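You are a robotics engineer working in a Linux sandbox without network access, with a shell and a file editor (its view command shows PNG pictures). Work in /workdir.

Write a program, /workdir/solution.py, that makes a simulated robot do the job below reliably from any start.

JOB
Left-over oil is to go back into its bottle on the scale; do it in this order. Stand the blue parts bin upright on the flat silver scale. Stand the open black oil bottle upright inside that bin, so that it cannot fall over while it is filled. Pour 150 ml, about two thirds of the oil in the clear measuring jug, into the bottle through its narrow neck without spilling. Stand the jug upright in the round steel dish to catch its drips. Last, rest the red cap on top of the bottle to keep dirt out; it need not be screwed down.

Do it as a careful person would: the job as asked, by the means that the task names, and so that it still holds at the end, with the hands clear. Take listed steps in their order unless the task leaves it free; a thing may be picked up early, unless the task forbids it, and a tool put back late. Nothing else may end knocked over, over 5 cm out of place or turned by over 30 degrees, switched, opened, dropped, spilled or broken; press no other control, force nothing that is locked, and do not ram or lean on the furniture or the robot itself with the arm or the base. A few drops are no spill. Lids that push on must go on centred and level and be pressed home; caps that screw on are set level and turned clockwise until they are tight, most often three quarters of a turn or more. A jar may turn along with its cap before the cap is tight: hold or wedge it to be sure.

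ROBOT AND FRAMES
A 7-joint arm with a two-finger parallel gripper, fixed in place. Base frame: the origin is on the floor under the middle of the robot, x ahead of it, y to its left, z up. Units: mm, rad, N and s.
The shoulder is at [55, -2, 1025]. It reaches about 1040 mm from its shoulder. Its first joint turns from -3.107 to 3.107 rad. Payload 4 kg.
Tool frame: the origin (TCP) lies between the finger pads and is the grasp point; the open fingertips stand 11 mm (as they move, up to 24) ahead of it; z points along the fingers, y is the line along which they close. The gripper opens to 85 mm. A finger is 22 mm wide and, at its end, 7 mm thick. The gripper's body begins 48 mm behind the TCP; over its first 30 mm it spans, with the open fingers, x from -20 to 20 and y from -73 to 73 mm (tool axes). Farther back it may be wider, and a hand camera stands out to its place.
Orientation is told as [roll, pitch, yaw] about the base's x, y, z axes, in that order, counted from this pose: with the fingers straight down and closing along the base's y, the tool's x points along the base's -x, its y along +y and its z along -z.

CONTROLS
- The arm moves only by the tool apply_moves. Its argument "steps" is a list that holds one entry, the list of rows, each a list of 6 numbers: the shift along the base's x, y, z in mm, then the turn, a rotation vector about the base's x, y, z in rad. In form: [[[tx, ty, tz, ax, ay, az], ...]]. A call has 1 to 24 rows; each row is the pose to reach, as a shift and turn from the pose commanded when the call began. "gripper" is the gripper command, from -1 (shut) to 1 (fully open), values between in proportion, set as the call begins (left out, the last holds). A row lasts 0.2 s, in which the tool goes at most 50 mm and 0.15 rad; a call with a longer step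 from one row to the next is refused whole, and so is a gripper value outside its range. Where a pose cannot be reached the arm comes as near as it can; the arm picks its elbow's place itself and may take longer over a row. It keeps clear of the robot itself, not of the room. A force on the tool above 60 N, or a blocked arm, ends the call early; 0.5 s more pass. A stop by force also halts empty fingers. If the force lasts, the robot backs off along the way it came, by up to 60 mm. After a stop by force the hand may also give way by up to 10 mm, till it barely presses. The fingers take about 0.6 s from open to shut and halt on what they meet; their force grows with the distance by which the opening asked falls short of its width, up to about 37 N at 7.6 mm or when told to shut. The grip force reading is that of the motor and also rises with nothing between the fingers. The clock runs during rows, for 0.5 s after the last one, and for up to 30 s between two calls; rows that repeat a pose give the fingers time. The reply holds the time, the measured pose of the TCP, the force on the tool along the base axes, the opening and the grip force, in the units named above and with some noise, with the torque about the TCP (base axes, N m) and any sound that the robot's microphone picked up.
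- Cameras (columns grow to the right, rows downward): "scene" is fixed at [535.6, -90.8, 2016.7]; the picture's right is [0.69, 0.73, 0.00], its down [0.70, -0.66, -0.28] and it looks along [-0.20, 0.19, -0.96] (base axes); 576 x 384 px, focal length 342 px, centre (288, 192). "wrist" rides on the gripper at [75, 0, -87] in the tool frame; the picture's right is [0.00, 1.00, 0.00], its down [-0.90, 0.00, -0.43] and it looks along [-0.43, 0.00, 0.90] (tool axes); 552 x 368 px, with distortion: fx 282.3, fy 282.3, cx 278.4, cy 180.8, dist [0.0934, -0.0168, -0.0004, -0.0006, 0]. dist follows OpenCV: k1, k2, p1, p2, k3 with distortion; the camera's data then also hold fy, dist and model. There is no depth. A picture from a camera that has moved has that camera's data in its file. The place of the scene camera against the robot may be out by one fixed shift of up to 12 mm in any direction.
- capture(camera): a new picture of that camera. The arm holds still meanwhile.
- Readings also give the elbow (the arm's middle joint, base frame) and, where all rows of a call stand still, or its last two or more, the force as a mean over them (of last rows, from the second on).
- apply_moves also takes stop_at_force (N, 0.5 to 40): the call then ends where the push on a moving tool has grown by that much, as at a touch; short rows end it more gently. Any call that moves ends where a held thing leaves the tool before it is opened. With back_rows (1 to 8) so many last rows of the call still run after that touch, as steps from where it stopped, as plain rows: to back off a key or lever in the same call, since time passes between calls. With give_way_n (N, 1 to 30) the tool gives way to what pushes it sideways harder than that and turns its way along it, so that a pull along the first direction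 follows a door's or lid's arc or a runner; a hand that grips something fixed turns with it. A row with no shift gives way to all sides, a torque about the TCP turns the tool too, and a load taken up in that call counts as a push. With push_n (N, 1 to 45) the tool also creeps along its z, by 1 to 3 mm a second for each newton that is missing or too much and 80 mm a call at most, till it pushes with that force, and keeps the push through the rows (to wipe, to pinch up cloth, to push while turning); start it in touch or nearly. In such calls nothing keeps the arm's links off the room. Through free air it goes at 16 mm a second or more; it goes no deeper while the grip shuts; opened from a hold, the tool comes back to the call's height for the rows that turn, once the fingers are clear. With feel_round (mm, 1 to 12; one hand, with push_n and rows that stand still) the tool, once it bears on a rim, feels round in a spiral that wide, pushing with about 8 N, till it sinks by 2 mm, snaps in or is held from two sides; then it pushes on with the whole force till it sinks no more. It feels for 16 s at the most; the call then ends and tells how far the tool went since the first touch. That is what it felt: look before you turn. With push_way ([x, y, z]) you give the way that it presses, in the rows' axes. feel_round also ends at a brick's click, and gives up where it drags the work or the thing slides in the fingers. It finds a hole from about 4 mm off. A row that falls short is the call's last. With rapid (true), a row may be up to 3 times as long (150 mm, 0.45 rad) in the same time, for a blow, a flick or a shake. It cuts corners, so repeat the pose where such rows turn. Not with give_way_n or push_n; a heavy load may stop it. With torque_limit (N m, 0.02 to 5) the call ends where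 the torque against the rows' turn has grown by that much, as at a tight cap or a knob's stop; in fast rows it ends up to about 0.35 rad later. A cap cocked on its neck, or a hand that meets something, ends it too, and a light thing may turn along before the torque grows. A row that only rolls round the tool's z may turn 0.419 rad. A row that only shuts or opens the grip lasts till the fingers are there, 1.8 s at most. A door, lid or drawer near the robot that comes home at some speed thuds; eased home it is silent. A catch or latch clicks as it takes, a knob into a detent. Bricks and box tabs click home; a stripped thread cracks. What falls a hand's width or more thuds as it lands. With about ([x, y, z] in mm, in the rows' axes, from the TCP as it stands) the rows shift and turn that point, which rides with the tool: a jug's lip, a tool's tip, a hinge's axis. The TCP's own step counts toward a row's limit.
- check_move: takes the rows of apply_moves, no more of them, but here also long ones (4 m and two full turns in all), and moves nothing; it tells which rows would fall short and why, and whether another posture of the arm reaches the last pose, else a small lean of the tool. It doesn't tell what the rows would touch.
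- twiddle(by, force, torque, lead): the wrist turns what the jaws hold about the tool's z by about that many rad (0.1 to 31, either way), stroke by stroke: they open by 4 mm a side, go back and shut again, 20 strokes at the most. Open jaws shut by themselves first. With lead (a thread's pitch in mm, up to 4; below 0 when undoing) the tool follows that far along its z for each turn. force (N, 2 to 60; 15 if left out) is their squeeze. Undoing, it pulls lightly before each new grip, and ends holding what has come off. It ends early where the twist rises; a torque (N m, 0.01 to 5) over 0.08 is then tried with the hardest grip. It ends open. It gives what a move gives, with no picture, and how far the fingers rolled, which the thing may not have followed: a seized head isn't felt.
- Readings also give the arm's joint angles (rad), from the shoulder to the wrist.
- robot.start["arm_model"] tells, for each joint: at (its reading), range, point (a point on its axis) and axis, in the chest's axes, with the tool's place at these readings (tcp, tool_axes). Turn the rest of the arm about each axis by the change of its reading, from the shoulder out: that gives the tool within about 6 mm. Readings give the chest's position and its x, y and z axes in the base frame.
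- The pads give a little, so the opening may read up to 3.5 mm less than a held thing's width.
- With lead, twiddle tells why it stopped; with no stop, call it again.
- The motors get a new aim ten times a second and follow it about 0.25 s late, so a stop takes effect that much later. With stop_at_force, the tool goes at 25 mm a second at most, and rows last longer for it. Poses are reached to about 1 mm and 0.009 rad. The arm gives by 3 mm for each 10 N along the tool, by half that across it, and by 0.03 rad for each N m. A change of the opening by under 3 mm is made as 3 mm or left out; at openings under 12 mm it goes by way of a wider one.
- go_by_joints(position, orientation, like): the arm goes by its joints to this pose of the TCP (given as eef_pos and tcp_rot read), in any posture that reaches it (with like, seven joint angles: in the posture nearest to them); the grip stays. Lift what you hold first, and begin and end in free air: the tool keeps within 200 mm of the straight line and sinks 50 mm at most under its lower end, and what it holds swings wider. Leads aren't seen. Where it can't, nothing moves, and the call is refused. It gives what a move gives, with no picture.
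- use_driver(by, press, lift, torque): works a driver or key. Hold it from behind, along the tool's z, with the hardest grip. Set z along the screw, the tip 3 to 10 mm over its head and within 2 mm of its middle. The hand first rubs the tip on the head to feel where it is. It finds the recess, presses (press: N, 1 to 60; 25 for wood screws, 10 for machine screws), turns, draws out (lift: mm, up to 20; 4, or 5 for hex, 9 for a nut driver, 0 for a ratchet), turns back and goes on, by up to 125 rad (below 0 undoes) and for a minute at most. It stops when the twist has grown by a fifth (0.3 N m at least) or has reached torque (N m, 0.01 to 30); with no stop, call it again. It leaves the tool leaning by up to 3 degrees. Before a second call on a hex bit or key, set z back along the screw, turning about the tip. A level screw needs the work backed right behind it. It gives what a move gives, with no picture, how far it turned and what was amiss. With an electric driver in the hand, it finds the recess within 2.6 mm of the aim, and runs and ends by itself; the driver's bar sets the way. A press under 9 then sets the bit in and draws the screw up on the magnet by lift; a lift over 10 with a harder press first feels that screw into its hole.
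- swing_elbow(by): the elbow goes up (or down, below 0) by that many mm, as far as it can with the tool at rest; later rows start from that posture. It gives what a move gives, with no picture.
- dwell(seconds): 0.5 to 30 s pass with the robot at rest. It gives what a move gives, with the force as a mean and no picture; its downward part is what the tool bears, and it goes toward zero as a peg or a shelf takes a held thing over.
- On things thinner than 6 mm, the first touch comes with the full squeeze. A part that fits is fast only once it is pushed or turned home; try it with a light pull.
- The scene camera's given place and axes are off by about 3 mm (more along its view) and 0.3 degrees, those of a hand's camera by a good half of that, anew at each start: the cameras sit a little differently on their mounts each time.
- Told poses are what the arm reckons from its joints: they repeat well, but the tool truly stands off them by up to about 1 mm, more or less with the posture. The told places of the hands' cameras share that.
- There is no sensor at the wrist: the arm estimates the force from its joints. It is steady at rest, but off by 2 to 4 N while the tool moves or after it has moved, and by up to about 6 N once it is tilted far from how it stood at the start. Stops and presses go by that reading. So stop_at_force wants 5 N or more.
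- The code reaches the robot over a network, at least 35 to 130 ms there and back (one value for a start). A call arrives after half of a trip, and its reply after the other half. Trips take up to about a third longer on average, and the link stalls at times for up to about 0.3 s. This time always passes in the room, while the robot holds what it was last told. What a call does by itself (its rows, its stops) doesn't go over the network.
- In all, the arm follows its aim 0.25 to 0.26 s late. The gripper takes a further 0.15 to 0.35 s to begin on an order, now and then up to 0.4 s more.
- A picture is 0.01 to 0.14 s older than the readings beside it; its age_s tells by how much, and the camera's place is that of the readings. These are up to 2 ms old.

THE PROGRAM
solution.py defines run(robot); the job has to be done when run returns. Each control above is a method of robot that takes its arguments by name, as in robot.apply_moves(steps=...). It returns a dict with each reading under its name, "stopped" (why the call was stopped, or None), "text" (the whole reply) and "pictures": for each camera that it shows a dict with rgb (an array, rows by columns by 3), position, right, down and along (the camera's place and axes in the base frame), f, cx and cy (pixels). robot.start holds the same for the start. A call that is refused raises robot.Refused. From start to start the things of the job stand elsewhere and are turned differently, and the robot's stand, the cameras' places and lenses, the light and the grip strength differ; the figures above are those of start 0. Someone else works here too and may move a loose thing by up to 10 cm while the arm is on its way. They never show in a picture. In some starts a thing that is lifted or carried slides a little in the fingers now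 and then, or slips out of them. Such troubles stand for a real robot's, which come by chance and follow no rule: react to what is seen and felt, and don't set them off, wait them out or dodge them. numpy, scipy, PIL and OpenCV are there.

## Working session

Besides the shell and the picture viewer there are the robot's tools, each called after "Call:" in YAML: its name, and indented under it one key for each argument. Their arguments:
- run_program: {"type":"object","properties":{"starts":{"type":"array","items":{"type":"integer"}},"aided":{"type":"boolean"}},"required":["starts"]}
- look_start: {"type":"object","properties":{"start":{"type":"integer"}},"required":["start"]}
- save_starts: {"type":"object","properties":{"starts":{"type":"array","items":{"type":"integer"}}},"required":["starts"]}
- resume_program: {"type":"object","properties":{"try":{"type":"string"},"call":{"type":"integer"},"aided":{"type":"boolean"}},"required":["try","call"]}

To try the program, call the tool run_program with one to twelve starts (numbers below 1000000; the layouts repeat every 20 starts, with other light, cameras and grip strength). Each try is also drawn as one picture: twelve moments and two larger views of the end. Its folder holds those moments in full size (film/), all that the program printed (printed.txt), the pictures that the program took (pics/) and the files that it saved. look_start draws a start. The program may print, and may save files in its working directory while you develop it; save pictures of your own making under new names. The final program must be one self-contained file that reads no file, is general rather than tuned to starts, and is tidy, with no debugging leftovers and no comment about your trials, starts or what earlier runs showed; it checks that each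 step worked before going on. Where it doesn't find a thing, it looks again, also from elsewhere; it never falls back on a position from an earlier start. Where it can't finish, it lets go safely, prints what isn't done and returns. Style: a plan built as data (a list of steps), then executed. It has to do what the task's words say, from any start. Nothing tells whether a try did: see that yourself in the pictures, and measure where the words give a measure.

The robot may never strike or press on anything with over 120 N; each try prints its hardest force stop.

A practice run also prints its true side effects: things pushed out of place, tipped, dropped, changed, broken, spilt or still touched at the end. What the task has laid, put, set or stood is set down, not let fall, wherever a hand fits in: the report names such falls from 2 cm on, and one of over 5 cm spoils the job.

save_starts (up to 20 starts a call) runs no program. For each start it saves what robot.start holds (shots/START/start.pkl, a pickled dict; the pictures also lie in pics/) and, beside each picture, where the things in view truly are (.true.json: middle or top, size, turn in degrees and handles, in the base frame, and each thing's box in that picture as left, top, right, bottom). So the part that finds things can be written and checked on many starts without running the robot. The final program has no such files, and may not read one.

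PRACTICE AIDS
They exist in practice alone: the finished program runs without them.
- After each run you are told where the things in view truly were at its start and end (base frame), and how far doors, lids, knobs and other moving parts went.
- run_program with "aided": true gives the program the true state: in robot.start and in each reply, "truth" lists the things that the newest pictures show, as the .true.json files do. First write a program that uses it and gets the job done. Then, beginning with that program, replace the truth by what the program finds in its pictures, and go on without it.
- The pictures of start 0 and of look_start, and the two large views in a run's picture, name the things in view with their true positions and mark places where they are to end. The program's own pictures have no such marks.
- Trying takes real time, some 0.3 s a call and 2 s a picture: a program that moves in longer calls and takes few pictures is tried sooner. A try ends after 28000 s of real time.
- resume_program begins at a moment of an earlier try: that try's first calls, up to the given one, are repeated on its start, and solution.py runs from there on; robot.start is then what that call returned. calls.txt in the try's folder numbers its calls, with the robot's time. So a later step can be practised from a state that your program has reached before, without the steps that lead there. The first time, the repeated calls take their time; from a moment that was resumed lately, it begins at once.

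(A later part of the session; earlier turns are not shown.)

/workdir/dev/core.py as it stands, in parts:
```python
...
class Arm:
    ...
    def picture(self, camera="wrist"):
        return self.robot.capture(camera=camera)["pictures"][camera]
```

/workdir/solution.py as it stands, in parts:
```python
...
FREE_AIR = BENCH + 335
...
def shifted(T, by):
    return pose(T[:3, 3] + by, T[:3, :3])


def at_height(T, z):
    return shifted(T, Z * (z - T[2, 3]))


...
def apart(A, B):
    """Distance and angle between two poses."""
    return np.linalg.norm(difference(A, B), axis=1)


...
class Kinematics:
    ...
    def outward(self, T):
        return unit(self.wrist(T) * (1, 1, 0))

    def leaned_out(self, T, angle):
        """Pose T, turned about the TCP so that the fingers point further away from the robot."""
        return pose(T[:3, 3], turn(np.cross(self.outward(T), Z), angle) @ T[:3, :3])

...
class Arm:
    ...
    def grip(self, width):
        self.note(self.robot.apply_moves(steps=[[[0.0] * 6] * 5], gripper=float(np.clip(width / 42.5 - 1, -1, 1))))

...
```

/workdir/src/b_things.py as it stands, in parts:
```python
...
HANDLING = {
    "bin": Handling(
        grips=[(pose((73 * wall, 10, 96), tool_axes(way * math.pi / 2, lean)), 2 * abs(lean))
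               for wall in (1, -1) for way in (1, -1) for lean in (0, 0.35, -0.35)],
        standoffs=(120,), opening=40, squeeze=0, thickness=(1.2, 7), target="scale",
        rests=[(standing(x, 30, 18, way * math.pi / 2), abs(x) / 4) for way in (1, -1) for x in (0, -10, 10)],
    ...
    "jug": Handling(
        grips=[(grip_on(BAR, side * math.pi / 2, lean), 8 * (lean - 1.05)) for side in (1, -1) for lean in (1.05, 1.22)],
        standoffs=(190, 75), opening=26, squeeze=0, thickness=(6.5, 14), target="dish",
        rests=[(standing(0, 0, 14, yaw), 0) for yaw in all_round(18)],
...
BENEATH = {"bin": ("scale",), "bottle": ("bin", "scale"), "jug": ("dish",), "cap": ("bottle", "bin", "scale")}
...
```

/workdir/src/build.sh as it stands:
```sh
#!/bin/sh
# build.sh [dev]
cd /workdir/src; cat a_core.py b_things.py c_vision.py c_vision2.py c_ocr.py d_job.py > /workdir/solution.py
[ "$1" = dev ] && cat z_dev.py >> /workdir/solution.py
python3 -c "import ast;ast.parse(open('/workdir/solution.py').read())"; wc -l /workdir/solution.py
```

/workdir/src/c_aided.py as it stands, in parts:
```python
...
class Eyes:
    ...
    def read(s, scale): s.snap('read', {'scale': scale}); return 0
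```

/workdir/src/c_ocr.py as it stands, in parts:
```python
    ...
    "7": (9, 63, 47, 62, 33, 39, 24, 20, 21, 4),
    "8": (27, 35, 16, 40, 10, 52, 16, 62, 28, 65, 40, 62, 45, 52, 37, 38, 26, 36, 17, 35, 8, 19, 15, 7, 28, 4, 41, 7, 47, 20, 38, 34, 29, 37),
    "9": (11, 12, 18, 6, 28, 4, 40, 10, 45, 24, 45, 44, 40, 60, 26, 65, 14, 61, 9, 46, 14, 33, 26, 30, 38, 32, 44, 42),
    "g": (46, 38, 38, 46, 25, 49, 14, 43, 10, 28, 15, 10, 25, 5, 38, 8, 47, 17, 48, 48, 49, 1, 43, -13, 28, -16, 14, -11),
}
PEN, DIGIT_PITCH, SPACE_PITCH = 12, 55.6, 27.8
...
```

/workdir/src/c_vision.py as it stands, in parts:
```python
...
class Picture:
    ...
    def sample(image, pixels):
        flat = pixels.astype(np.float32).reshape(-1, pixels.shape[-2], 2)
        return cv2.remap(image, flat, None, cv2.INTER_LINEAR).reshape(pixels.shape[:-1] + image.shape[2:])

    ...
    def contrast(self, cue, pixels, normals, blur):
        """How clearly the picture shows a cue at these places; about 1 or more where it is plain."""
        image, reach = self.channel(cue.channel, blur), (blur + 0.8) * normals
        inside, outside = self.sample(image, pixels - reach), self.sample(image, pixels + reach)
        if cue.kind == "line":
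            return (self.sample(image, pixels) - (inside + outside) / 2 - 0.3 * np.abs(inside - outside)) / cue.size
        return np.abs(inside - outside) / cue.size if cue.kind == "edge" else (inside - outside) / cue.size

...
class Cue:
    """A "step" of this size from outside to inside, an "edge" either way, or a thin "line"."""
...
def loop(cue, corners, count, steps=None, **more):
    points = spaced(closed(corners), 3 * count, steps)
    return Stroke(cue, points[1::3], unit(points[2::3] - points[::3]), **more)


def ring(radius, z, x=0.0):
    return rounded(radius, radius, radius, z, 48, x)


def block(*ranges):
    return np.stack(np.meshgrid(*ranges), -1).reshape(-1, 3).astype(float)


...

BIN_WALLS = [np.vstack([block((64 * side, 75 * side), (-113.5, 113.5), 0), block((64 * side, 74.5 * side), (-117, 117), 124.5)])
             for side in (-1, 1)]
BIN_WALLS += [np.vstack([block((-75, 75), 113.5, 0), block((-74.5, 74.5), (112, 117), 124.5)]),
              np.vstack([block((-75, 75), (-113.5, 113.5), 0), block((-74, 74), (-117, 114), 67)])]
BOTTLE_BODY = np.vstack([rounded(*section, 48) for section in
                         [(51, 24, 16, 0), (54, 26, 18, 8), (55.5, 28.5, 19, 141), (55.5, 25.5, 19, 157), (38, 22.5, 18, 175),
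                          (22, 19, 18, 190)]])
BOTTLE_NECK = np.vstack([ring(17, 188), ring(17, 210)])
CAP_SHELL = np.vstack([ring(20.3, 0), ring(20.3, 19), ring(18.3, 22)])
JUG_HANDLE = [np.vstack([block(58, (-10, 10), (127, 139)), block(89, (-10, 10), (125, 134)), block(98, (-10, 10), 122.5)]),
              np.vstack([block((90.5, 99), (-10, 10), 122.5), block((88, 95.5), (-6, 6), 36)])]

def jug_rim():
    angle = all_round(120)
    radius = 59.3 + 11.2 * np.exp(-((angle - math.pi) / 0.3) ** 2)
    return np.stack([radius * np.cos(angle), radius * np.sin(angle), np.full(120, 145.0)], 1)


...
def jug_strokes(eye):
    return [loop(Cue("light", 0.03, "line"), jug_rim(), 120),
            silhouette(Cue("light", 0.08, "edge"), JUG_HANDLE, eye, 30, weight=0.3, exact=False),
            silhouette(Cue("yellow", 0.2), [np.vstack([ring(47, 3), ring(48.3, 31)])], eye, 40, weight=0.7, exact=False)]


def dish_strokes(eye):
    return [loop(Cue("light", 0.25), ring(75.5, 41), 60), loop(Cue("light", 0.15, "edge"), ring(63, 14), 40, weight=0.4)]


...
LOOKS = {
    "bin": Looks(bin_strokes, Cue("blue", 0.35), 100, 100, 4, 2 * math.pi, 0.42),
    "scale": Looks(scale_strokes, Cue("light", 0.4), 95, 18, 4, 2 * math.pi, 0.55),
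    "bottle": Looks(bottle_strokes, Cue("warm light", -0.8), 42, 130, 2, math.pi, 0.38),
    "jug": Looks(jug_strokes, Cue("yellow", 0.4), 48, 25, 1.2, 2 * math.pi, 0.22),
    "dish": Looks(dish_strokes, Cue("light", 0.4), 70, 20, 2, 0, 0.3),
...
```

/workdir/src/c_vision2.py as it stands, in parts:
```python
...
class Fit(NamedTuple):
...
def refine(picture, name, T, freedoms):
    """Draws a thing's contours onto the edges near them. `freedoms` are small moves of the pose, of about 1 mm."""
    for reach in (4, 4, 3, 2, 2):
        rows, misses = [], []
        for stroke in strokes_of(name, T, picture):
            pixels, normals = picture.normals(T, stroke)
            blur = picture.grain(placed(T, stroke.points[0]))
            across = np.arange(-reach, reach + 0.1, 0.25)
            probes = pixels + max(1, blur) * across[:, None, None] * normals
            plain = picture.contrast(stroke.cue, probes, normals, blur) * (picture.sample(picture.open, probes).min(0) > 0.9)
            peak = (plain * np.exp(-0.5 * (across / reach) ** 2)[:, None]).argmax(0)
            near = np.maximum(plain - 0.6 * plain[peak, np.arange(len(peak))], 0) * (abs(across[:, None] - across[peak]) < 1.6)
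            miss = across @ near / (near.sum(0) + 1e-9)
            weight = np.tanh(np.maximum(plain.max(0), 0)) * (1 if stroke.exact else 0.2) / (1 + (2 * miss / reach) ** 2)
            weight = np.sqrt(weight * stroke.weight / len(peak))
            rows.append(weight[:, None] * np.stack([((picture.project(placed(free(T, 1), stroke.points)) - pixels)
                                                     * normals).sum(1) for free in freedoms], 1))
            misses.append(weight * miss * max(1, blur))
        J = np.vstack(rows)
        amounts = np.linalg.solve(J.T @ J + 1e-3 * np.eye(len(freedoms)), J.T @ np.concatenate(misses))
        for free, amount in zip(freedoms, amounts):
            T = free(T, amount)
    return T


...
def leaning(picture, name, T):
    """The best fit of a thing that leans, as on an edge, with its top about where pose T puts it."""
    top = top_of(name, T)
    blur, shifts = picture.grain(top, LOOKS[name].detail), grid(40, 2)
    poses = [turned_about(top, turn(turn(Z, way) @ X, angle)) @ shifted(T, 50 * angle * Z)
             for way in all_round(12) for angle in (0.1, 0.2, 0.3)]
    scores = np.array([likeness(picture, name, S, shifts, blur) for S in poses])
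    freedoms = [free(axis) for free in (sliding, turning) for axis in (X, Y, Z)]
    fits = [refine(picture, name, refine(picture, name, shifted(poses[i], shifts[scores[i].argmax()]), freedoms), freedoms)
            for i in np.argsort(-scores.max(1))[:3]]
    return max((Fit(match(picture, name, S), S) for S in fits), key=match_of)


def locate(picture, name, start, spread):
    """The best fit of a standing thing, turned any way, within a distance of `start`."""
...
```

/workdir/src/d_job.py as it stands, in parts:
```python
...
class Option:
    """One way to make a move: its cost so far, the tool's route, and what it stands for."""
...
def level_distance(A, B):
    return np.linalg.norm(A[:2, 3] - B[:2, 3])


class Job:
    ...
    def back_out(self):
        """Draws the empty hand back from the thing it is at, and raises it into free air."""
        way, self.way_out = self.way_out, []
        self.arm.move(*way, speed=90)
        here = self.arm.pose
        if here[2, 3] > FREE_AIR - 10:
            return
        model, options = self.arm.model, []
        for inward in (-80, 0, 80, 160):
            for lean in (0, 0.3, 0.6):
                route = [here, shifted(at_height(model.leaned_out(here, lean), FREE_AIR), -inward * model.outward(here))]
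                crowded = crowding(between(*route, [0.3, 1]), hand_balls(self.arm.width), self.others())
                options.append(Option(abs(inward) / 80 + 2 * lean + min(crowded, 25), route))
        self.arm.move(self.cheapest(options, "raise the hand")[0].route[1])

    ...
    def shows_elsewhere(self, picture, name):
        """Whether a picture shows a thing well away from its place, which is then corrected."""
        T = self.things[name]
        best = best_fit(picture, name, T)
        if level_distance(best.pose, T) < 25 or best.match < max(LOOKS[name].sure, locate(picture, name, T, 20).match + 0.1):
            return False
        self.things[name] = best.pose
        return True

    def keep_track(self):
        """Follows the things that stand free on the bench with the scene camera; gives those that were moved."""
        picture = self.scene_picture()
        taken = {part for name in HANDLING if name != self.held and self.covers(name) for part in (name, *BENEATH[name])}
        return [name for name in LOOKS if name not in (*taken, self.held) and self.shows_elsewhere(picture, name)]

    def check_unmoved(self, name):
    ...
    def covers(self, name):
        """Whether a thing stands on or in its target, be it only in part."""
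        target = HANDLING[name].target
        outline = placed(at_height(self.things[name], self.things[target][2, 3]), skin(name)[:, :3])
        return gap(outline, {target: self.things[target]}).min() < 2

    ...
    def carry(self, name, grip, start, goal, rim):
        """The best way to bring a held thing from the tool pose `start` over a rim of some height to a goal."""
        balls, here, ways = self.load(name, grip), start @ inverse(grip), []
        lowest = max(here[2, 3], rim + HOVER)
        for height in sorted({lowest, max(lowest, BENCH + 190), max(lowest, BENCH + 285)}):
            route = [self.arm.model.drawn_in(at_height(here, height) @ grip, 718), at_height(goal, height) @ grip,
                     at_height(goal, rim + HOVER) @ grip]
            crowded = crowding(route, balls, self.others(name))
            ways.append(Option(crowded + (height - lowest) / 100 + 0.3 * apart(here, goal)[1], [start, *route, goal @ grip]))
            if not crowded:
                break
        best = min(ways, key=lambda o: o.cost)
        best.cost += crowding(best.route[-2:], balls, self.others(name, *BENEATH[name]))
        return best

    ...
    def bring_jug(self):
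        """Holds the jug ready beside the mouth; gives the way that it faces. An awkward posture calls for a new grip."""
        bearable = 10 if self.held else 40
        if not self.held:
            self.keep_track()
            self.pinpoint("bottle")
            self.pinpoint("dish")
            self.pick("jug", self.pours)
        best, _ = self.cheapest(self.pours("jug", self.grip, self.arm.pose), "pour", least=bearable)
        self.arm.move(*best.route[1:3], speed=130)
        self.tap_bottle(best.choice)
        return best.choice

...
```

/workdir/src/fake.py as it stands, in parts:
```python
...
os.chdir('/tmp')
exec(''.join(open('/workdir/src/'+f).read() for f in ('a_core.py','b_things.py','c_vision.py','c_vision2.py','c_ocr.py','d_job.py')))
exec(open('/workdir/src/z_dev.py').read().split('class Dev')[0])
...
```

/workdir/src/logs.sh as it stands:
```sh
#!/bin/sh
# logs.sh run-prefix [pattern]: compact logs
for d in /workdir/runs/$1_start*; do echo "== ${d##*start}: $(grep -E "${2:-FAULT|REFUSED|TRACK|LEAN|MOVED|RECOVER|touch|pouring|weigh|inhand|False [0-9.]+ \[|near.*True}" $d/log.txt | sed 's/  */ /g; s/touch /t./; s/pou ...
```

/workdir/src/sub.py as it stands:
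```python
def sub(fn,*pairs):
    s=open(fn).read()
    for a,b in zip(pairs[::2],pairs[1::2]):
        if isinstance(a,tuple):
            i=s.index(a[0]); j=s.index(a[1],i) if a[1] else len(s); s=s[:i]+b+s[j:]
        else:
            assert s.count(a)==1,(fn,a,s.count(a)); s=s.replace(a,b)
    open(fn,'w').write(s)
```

```bash
cd /workdir/src; python3 - <<'E'
exec(open('sub.py').read())
sub('b_things.py','''8 * (lean - 1.05)) for side in (1, -1) for lean in (1.05, 1.22)],''','''8 * (lean - 1.05))
               for side in (1, -1) for lean in (1.05, 1.22)],''')
sub('c_vision.py',('BIN_WALLS = [np','BIN_WALLS += '),'''BIN_WALLS = [np.vstack([block((64 * side, 75 * side), (-113.5, 113.5), 0),
                        block((64 * side, 74.5 * side), (-117, 117), 124.5)]) for side in (-1, 1)]
''',
'''(55.5, 25.5, 19, 157), (38, 22.5, 18, 175),
                          (22, 19, 18, 190)]])''','''(55.5, 25.5, 19, 157),
                          (38, 22.5, 18, 175), (22, 19, 18, 190)]])''',
'''block(89, (-10, 10), (125, 134)), block(98, (-10, 10), 122.5)]),''','''block(89, (-10, 10), (125, 134)),
                         block(98, (-10, 10), 122.5)]),''',
'''    return [loop(Cue("light", 0.03, "line"), jug_rim(), 120),''','''    oil = np.vstack([ring(47, 3), ring(48.3, 31)])
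    return [loop(Cue("light", 0.03, "line"), jug_rim(), 120),''',
'''[np.vstack([ring(47, 3), ring(48.3, 31)])], eye''','''[oil], eye''',
'''ring(75.5, 41), 60), loop(''','''ring(75.5, 41), 60),
            loop(''')
sub('c_vision2.py','''            plain = picture.contrast(stroke.cue, probes, normals, blur) * (picture.sample(picture.open, probes).min(0) > 0.9)
''','''            seen = picture.sample(picture.open, probes).min(0) > 0.9
            plain = picture.contrast(stroke.cue, probes, normals, blur) * seen
''','''            near = np.maximum(plain - 0.6 * plain[peak, np.arange(len(peak))], 0) * (abs(across[:, None] - across[peak]) < 1.6)
''','''            near = np.maximum(plain - 0.6 * plain[peak, np.arange(len(peak))], 0)
            near = near * (abs(across[:, None] - across[peak]) < 1.6)
''',('    fits = [refine(picture, name, refine(','    return max((Fit(match'),'''    starts = [shifted(poses[i], shifts[scores[i].argmax()]) for i in np.argsort(-scores.max(1))[:3]]
    fits = [refine(picture, name, refine(picture, name, S, freedoms), freedoms) for S in starts]
''')
sub('c_ocr.py','''17, 35, 8, 19, 15, 7,''','''
          17, 35, 8, 19, 15, 7,''','''47, 17, 48, 48, 49, 1,''','''47, 17,
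          48, 48, 49, 1,''')
s=open('c_ocr.py').read().replace(', \n',',\n'); open('c_ocr.py','w').write(s)
sub('d_job.py','''                route = [here, shifted(at_height(model.leaned_out(here, lean), FREE_AIR), -inward * model.outward(here))]
''','''                raised = at_height(model.leaned_out(here, lean), FREE_AIR)
                route = [here, shifted(raised, -inward * model.outward(here))]
''','''        if level_distance(best.pose, T) < 25 or best.match < max(LOOKS[name].sure, locate(picture, name, T, 20).match + 0.1):
            return False
''','''        if level_distance(best.pose, T) < 25 or best.match < LOOKS[name].sure:
            return False
        if best.match < locate(picture, name, T, 20).match + 0.1:
            return False
''','''        taken = {part for name in HANDLING if name != self.held and self.covers(name) for part in (name, *BENEATH[name])}
        return [name for name in LOOKS if name not in (*taken, self.held) and self.shows_elsewhere(picture, name)]
''','''        stacked = [name for name in HANDLING if name != self.held and self.covers(name)]
        hidden = {self.held, *stacked}.union(*(BENEATH[name] for name in stacked))
        return [name for name in LOOKS if name not in hidden and self.shows_elsewhere(picture, name)]
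''','''            ways.append(Option(crowded + (height - lowest) / 100 + 0.3 * apart(here, goal)[1], [start, *route, goal @ grip]))
''','''            cost = crowded + (height - lowest) / 100 + 0.3 * apart(here, goal)[1]
            ways.append(Option(cost, [start, *route, goal @ grip]))
''','''Holds the jug ready beside the mouth; gives the way that it faces. An awkward posture calls for a new grip.''','''Holds the jug ready by the mouth and gives the way it faces. An awkward posture calls for a new grip.''')
E
./build.sh; awk 'length>120{print FILENAME": "FNR": "length": "$0}' ../solution.py; grep -n -A1 '"8"\|"g": ' c_ocr.py; OMP_NUM_THREADS=1 python3 fake.py 3; ./build.sh dev; sed 's/@MODE@/drop/' z_fault.py >> ../solution.py
```

```text
1469 /workdir/solution.py
15:    "8": (27, 35, 16, 40, 10, 52, 16, 62, 28, 65, 40, 62, 45, 52, 37, 38, 26, 36,
16-          17, 35, 8, 19, 15, 7, 28, 4, 41, 7, 47, 20, 38, 34, 29, 37),
--
18:    "g": (46, 38, 38, 46, 25, 49, 14, 43, 10, 28, 15, 10, 25, 5, 38, 8, 47, 17,
19-          48, 48, 49, 1, 43, -13, 28, -16, 14, -11),
3 sim 502 cpu 24 worst 7.2 room 56 swing 36 raise hand:1.0+8.2 L.bin:2.6+2.5 take bin:4.1+0.1 carry bin:4.1+0.0 L.display:4.4+0.2 L.display:4.4+0.2
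1531 /workdir/solution.py
```

Call:
run_program:
  starts: [153,161,170]
  aided: true

```text
start 153: the program ran to its end; ended at 772 s after 342 calls; force stops 0; side effects: none; picture: runs/029_start153/film.png
truly, at the start (base frame, mm): parts bin middle [141.0, 523.0, 922.0], turned -45.0 degrees; kitchen scale pan top [310.0, 395.0, 878.0], turned -45.0 degrees; motor oil bottle middle [396.0, 212.0, 971.0], turned -45.0 degrees; tub top [141.0, 523.0, 864.0], turned -45.0 degrees; measuring jug middle [562.0, 117.0, 932.0], turned -45.0 degrees; dish top [686.0, -35.0, 874.0], turned -45.0 degrees; lid middle [516.0, 304.0, 871.0], turned -45.0 degrees; kitchen scale tare button middle [275.0, 282.0, 879.0], slid to -0.0 (shut 0.0, open 2.0); steel parts dish middle [686.0, -35.0, 881.0], turned -45.0 degrees; kitchen scale middle [297.0, 382.0, 869.0], turned -45.0 degrees
truly, at the end (base frame, mm): parts bin middle [310.0, 409.0, 940.0], turned -135.0 degrees; motor oil bottle middle [311.0, 411.0, 993.0], turned 135.0 degrees; measuring jug middle [688.0, -49.0, 946.0], turned -78.0 degrees; dish top [686.0, -35.0, 874.0], turned -45.0 degrees; lid middle [311.0, 411.0, 1100.0], turned -45.0 degrees; kitchen scale middle [297.0, 382.0, 869.0], turned -45.0 degrees; kitchen scale tare button middle [275.0, 282.0, 879.0], slid to -0.0 (shut 0.0, open 2.0); worn shaft seal middle [517.0, 635.0, 912.0], turned -45.0 degrees
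truly, parts that move: kitchen scale tare button slides from 0 (shut) to 2 (open) mm: -0 at the start, -0 to -0 on the way, -0 at the end; shaft seal box lid turns from 0 (shut) to 150 (open) degrees: -0 at the start, -0 to -0 on the way, -0 at the end; bearing box lid turns from 0 (shut) to 150 (open) degrees: -0 at the start, -0 to -0 on the way, -0 at the end; repair kit box lid turns from 0 (shut) to 150 (open) degrees: -0 at the start, -0 to -0 on the way, -0 at the end; upper puller jaw turns from -6 (shut) to 28 (open) degrees: 21 at the start, 21 to 21 on the way, 21 at the end; front puller jaw turns from -6 (shut) to 28 (open) degrees: -0.3 at the start, -0.3 to -0.3 on the way, -0.3 at the end; puller screw turns from -14400 (shut) to 480 (open) degrees: -0 at the start, -0 to -0 on the way, -0 at the end; puller spindle slides from -60 (shut) to 2 (open) mm: 0 at the start, 0 to 0 on the way, 0 at the end
Could not yet stand the bin on the scale: dropped.
Could not yet stand the bottle in the bin: the fingers do not hold the bottle.
Poured 152 ml by the scale.
All steps are done.

start 161: the program ran to its end; ended at 788 s after 350 calls; force stops 0; side effects: none; picture: runs/029_start161/film.png
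truly, at the start (base frame, mm): parts bin middle [177.0, 629.0, 922.0], turned -45.0 degrees; kitchen scale pan top [345.0, 501.0, 878.0], turned -45.0 degrees; motor oil bottle middle [431.0, 318.0, 971.0], turned -45.0 degrees; tub top [177.0, 629.0, 864.0], turned -45.0 degrees; measuring jug middle [597.0, 223.0, 932.0], turned -45.0 degrees; dish top [721.0, 71.0, 874.0], turned -45.0 degrees; lid middle [552.0, 410.0, 871.0], turned -45.0 degrees; steel parts dish middle [721.0, 71.0, 881.0], turned -45.0 degrees
truly, at the end (base frame, mm): parts bin middle [348.0, 515.0, 940.0], turned -135.0 degrees; motor oil bottle middle [348.0, 516.0, 993.0], turned 134.0 degrees; measuring jug middle [731.0, 62.0, 946.0], turned -38.0 degrees; dish top [721.0, 71.0, 874.0], turned -45.0 degrees; lid middle [348.0, 516.0, 1100.0], turned -46.0 degrees; kitchen scale middle [332.0, 488.0, 869.0], turned -45.0 degrees; kitchen scale tare button middle [310.0, 388.0, 879.0], slid to -0.0 (shut 0.0, open 2.0); worn shaft seal middle [552.0, 741.0, 912.0], turned -45.0 degrees
truly, parts that move: kitchen scale tare button slides from 0 (shut) to 2 (open) mm: -0 at the start, -0 to -0 on the way, -0 at the end; shaft seal box lid turns from 0 (shut) to 150 (open) degrees: -0 at the start, -0 to -0 on the way, -0 at the end; bearing box lid turns from 0 (shut) to 150 (open) degrees: -0 at the start, -0 to -0 on the way, -0 at the end; repair kit box lid turns from 0 (shut) to 150 (open) degrees: -0 at the start, -0 to -0 on the way, -0 at the end; upper puller jaw turns from -6 (shut) to 28 (open) degrees: 21 at the start, 21 to 21 on the way, 21 at the end; front puller jaw turns from -6 (shut) to 28 (open) degrees: -0.3 at the start, -0.3 to -0.3 on the way, -0.3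 at the end; puller spindle slides from -60 (shut) to 2 (open) mm: 0 at the start, 0 to 0 on the way, 0 at the end; puller screw turns from -14400 (shut) to 480 (open) degrees: -0 at the start, -0 to -0 on the way, -0 at the end
Could not yet stand the bin on the scale: dropped.
Could not yet stand the bottle in the bin: the fingers do not hold the bottle.
Could not yet stand the bottle in the bin: the bottle did not stay in its place.
Poured 155 ml by the scale.
All steps are done.

start 170: the program ran to its end; ended at 774 s after 346 calls; force stops 0; side effects: none; picture: runs/029_start170/film.png
truly, at the start (base frame, mm): parts bin middle [212.0, 453.0, 922.0], turned -45.0 degrees; kitchen scale pan top [380.0, 324.0, 878.0], turned -45.0 degrees; motor oil bottle middle [467.0, 141.0, 971.0], turned -45.0 degrees; tub top [212.0, 453.0, 864.0], turned -45.0 degrees; measuring jug middle [633.0, 46.0, 932.0], turned -45.0 degrees; dish top [757.0, -106.0, 874.0], turned -45.0 degrees; lid middle [587.0, 233.0, 871.0], turned -45.0 degrees; kitchen scale tare button middle [346.0, 211.0, 879.0], slid to -0.0 (shut 0.0, open 2.0); kitchen scale middle [368.0, 311.0, 869.0], turned -45.0 degrees
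truly, at the end (base frame, mm): parts bin middle [383.0, 341.0, 940.0], turned -135.0 degrees; motor oil bottle middle [384.0, 341.0, 993.0], turned -46.0 degrees; measuring jug middle [762.0, -117.0, 946.0], turned -57.0 degrees; dish top [757.0, -106.0, 874.0], turned -45.0 degrees; lid middle [384.0, 341.0, 1100.0], turned -46.0 degrees; kitchen scale middle [368.0, 311.0, 869.0], turned -45.0 degrees; kitchen scale tare button middle [346.0, 211.0, 879.0], slid to -0.0 (shut 0.0, open 2.0); worn shaft seal middle [587.0, 564.0, 912.0], turned -45.0 degrees
truly, parts that move: kitchen scale tare button slides from 0 (shut) to 2 (open) mm: -0 at the start, -0 to -0 on the way, -0 at the end; shaft seal box lid turns from 0 (shut) to 150 (open) degrees: -0 at the start, -0 to -0 on the way, -0 at the end; repair kit box lid turns from 0 (shut) to 150 (open) degrees: -0 at the start, -0 to -0 on the way, -0 at the end; bearing box lid turns from 0 (shut) to 150 (open) degrees: -0 at the start, -0 to -0 on the way, -0 at the end; upper puller jaw turns from -6 (shut) to 28 (open) degrees: 21 at the start, 21 to 21 on the way, 21 at the end; front puller jaw turns from -6 (shut) to 28 (open) degrees: -0.3 at the start, -0.3 to -0.3 on the way, -0.3 at the end; puller spindle slides from -60 (shut) to 2 (open) mm: 0 at the start, 0 to 0 on the way, 0 at the end; rear puller jaw turns from -6 (shut) to 28 (open) degrees: -0 at the start, -0 to -0 on the way, -0 at the end
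Could not yet stand the bin on the scale: dropped.
Could not yet stand the bottle in the bin: the fingers do not hold the bottle.
Poured 158 ml by the scale.
All steps are done.
```

```bash
cd /workdir/src; ./logs.sh 029; grep -E "pinpoint|look" ../runs/029_start161/log.txt | head -40; ./build.sh; cp ../solution.py /workdir/src/final_v1.py.txt
```

```text
== 153: FAULT drop bin [-64. 43. -0.];RECOVER bin 2.9 [202. 394. 999.];t.bin 26.8;t.bin 1.1;W342 ;FAULT drop bottle [-24. -1. 0.];RECOVER bottle 0.0 [283. 405. 1129.];RECOVER bottle 34.6 [287. 406. 1144.];t.bottle 0.6;t.bottle 1.1;W881 ;t.jug 0.8;P[0. 2. -0.] 69;t.jug -0.0;W942 69.0;t.jug -0.0;P[0. 1. -0.] 77;t.jug -0.0;W1019 76.7;t.jug -0.2;t.cap 0.0;
== 161: FAULT drop bin [-124. 82. -0.];RECOVER bin 3.2 [180. 540. 999.];t.bin 31.1;t.bin 2.7;W342 ;FAULT drop bottle [-4. -17. 0.];RECOVER bottle 0.0 [340. 493. 1130.];look 29 bottle True 0.46 [-16. -7.2 0.7] -0.1 LEAN;RECOVER bottle 34.0 [351. 493. 1144.];t.bottle 1.2;t.bottle 1.8;W881 ;t.jug 0.8;P[-1. 1. 1.] 69;t.jug -0.3;W941 69.0;t.jug 0.7;P[-2. -2. 1.] 77;t.jug 0.3;W1022 76.9;t.jug -0.4;t.cap -0.2;
== 170: FAULT drop bin [-48. 32. -0.];RECOVER bin 3.1 [393. 416. 999.];t.bin 26.3;t.bin 1.5;W342 ;FAULT drop bottle [13. -30. 0.];RECOVER bottle 0.0 [393. 310. 1130.];RECOVER bottle 32.8 [393. 313. 1144.];t.bottle 3.1;t.bottle 2.7;W881 ;t.jug 1.6;P[0. 0. -0.] 69;t.jug -0.2;W940 69.0;t.jug 0.6;P[-0. -0. 1.] 77;t.jug -0.4;W1025 77.0;t.jug -0.3;t.cap 15.7;t.cap 15.8;t.cap 0.3;
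look 3 scale True 0.89 [ 4.8 -0.7  0. ] -0.5 
look 4 scale True 0.88 [0.5 2.2 0. ] -0.5 
pinpoint scale [ 1.8 -0.5  0. ] -0.5
look 5 bin True 0.78 [-0.8  2.7  0. ] -0.3 
look 6 bin True 0.77 [3.2 1.4 0. ] -0.3 
pinpoint bin [0.6 0.1 0. ] -0.3
look 11 scale True 0.88 [4.4 0.7 0. ] -0.5 
look 12 scale True 0.88 [-0.4  1.1  0. ] -0.5 
pinpoint scale [ 1.9 -0.4  0. ] -0.5
look 13 bin True 0.8 [-0.6  2.9  0. ] -0.2 
look 14 bin True 0.77 [2.9 1.5 0. ] -0.2 
pinpoint bin [0.4 0.4 0. ] -0.2
look 18 bin True 0.73 [ 3.  -1.3  0. ] -0.8 
look 21 bin True 0.77 [2.9 0.3 0. ] -0.7 
look 22 bin True 0.75 [-1.   1.8  0. ] -0.8 
pinpoint bin [ 0.2 -0.9  0. ] -0.7
look 23 bottle True 0.72 [1.4 2.1 0. ] -0.2 
look 24 bottle True 0.74 [ 3.4 -2.   0. ] -0.0 
pinpoint bottle [ 1.2 -0.5  0. ] -0.2
look 28 bottle True 0.65 [3.4 1.8 0. ] -0.6 
look 29 bottle True 0.46 [-16.   -7.2   0.7] -0.1 LEAN
look 30 bottle True 0.6 [0.9 1.9 0. ] -0.6 
look 31 bottle True 0.58 [3.8 0.2 0. ] -0.7 
pinpoint bottle [1.9 0.2 0. ] -0.6
look 34 bin True 0.73 [ 3.  -1.3  0. ] -0.8 
look 35 bin True 0.76 [-0.8  2.   0. ] -0.8 
pinpoint bin [ 0.2 -0.7  0. ] -0.8
look 36 bottle True 0.73 [1.1 1.8 0. ] 0.2 
look 37 bottle True 0.73 [ 3.2 -2.3  0. ] 0.3 
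pinpoint bottle [ 1.  -0.9  0. ] 0.2
look 41 bottle True 0.58 [3.1 1.3 0. ] -0.3 
look 44 bottle True 0.58 [2.9 1.1 0. ] -0.3 
look 45 bottle True 0.58 [0.3 1.6 0. ] -0.2 
pinpoint bottle [ 1.3 -0.9  0. ] -0.3
look 46 dish True 0.85 [ 3.6 -0.2  0. ] 0.0 
look 47 dish True 0.72 [ 2.3 -4.1  0. ] 0.0 
pinpoint dish [ 1.  -1.5  0. ] 0.0
look 48 jug True 0.81 [ 2.9 -2.   0. ] -0.7 
look 49 jug True 0.81 [0.9 2.1 0. ] -0.6 
pinpoint jug [ 0.7 -0.5  0. ] -0.7
1469 /workdir/solution.py
```

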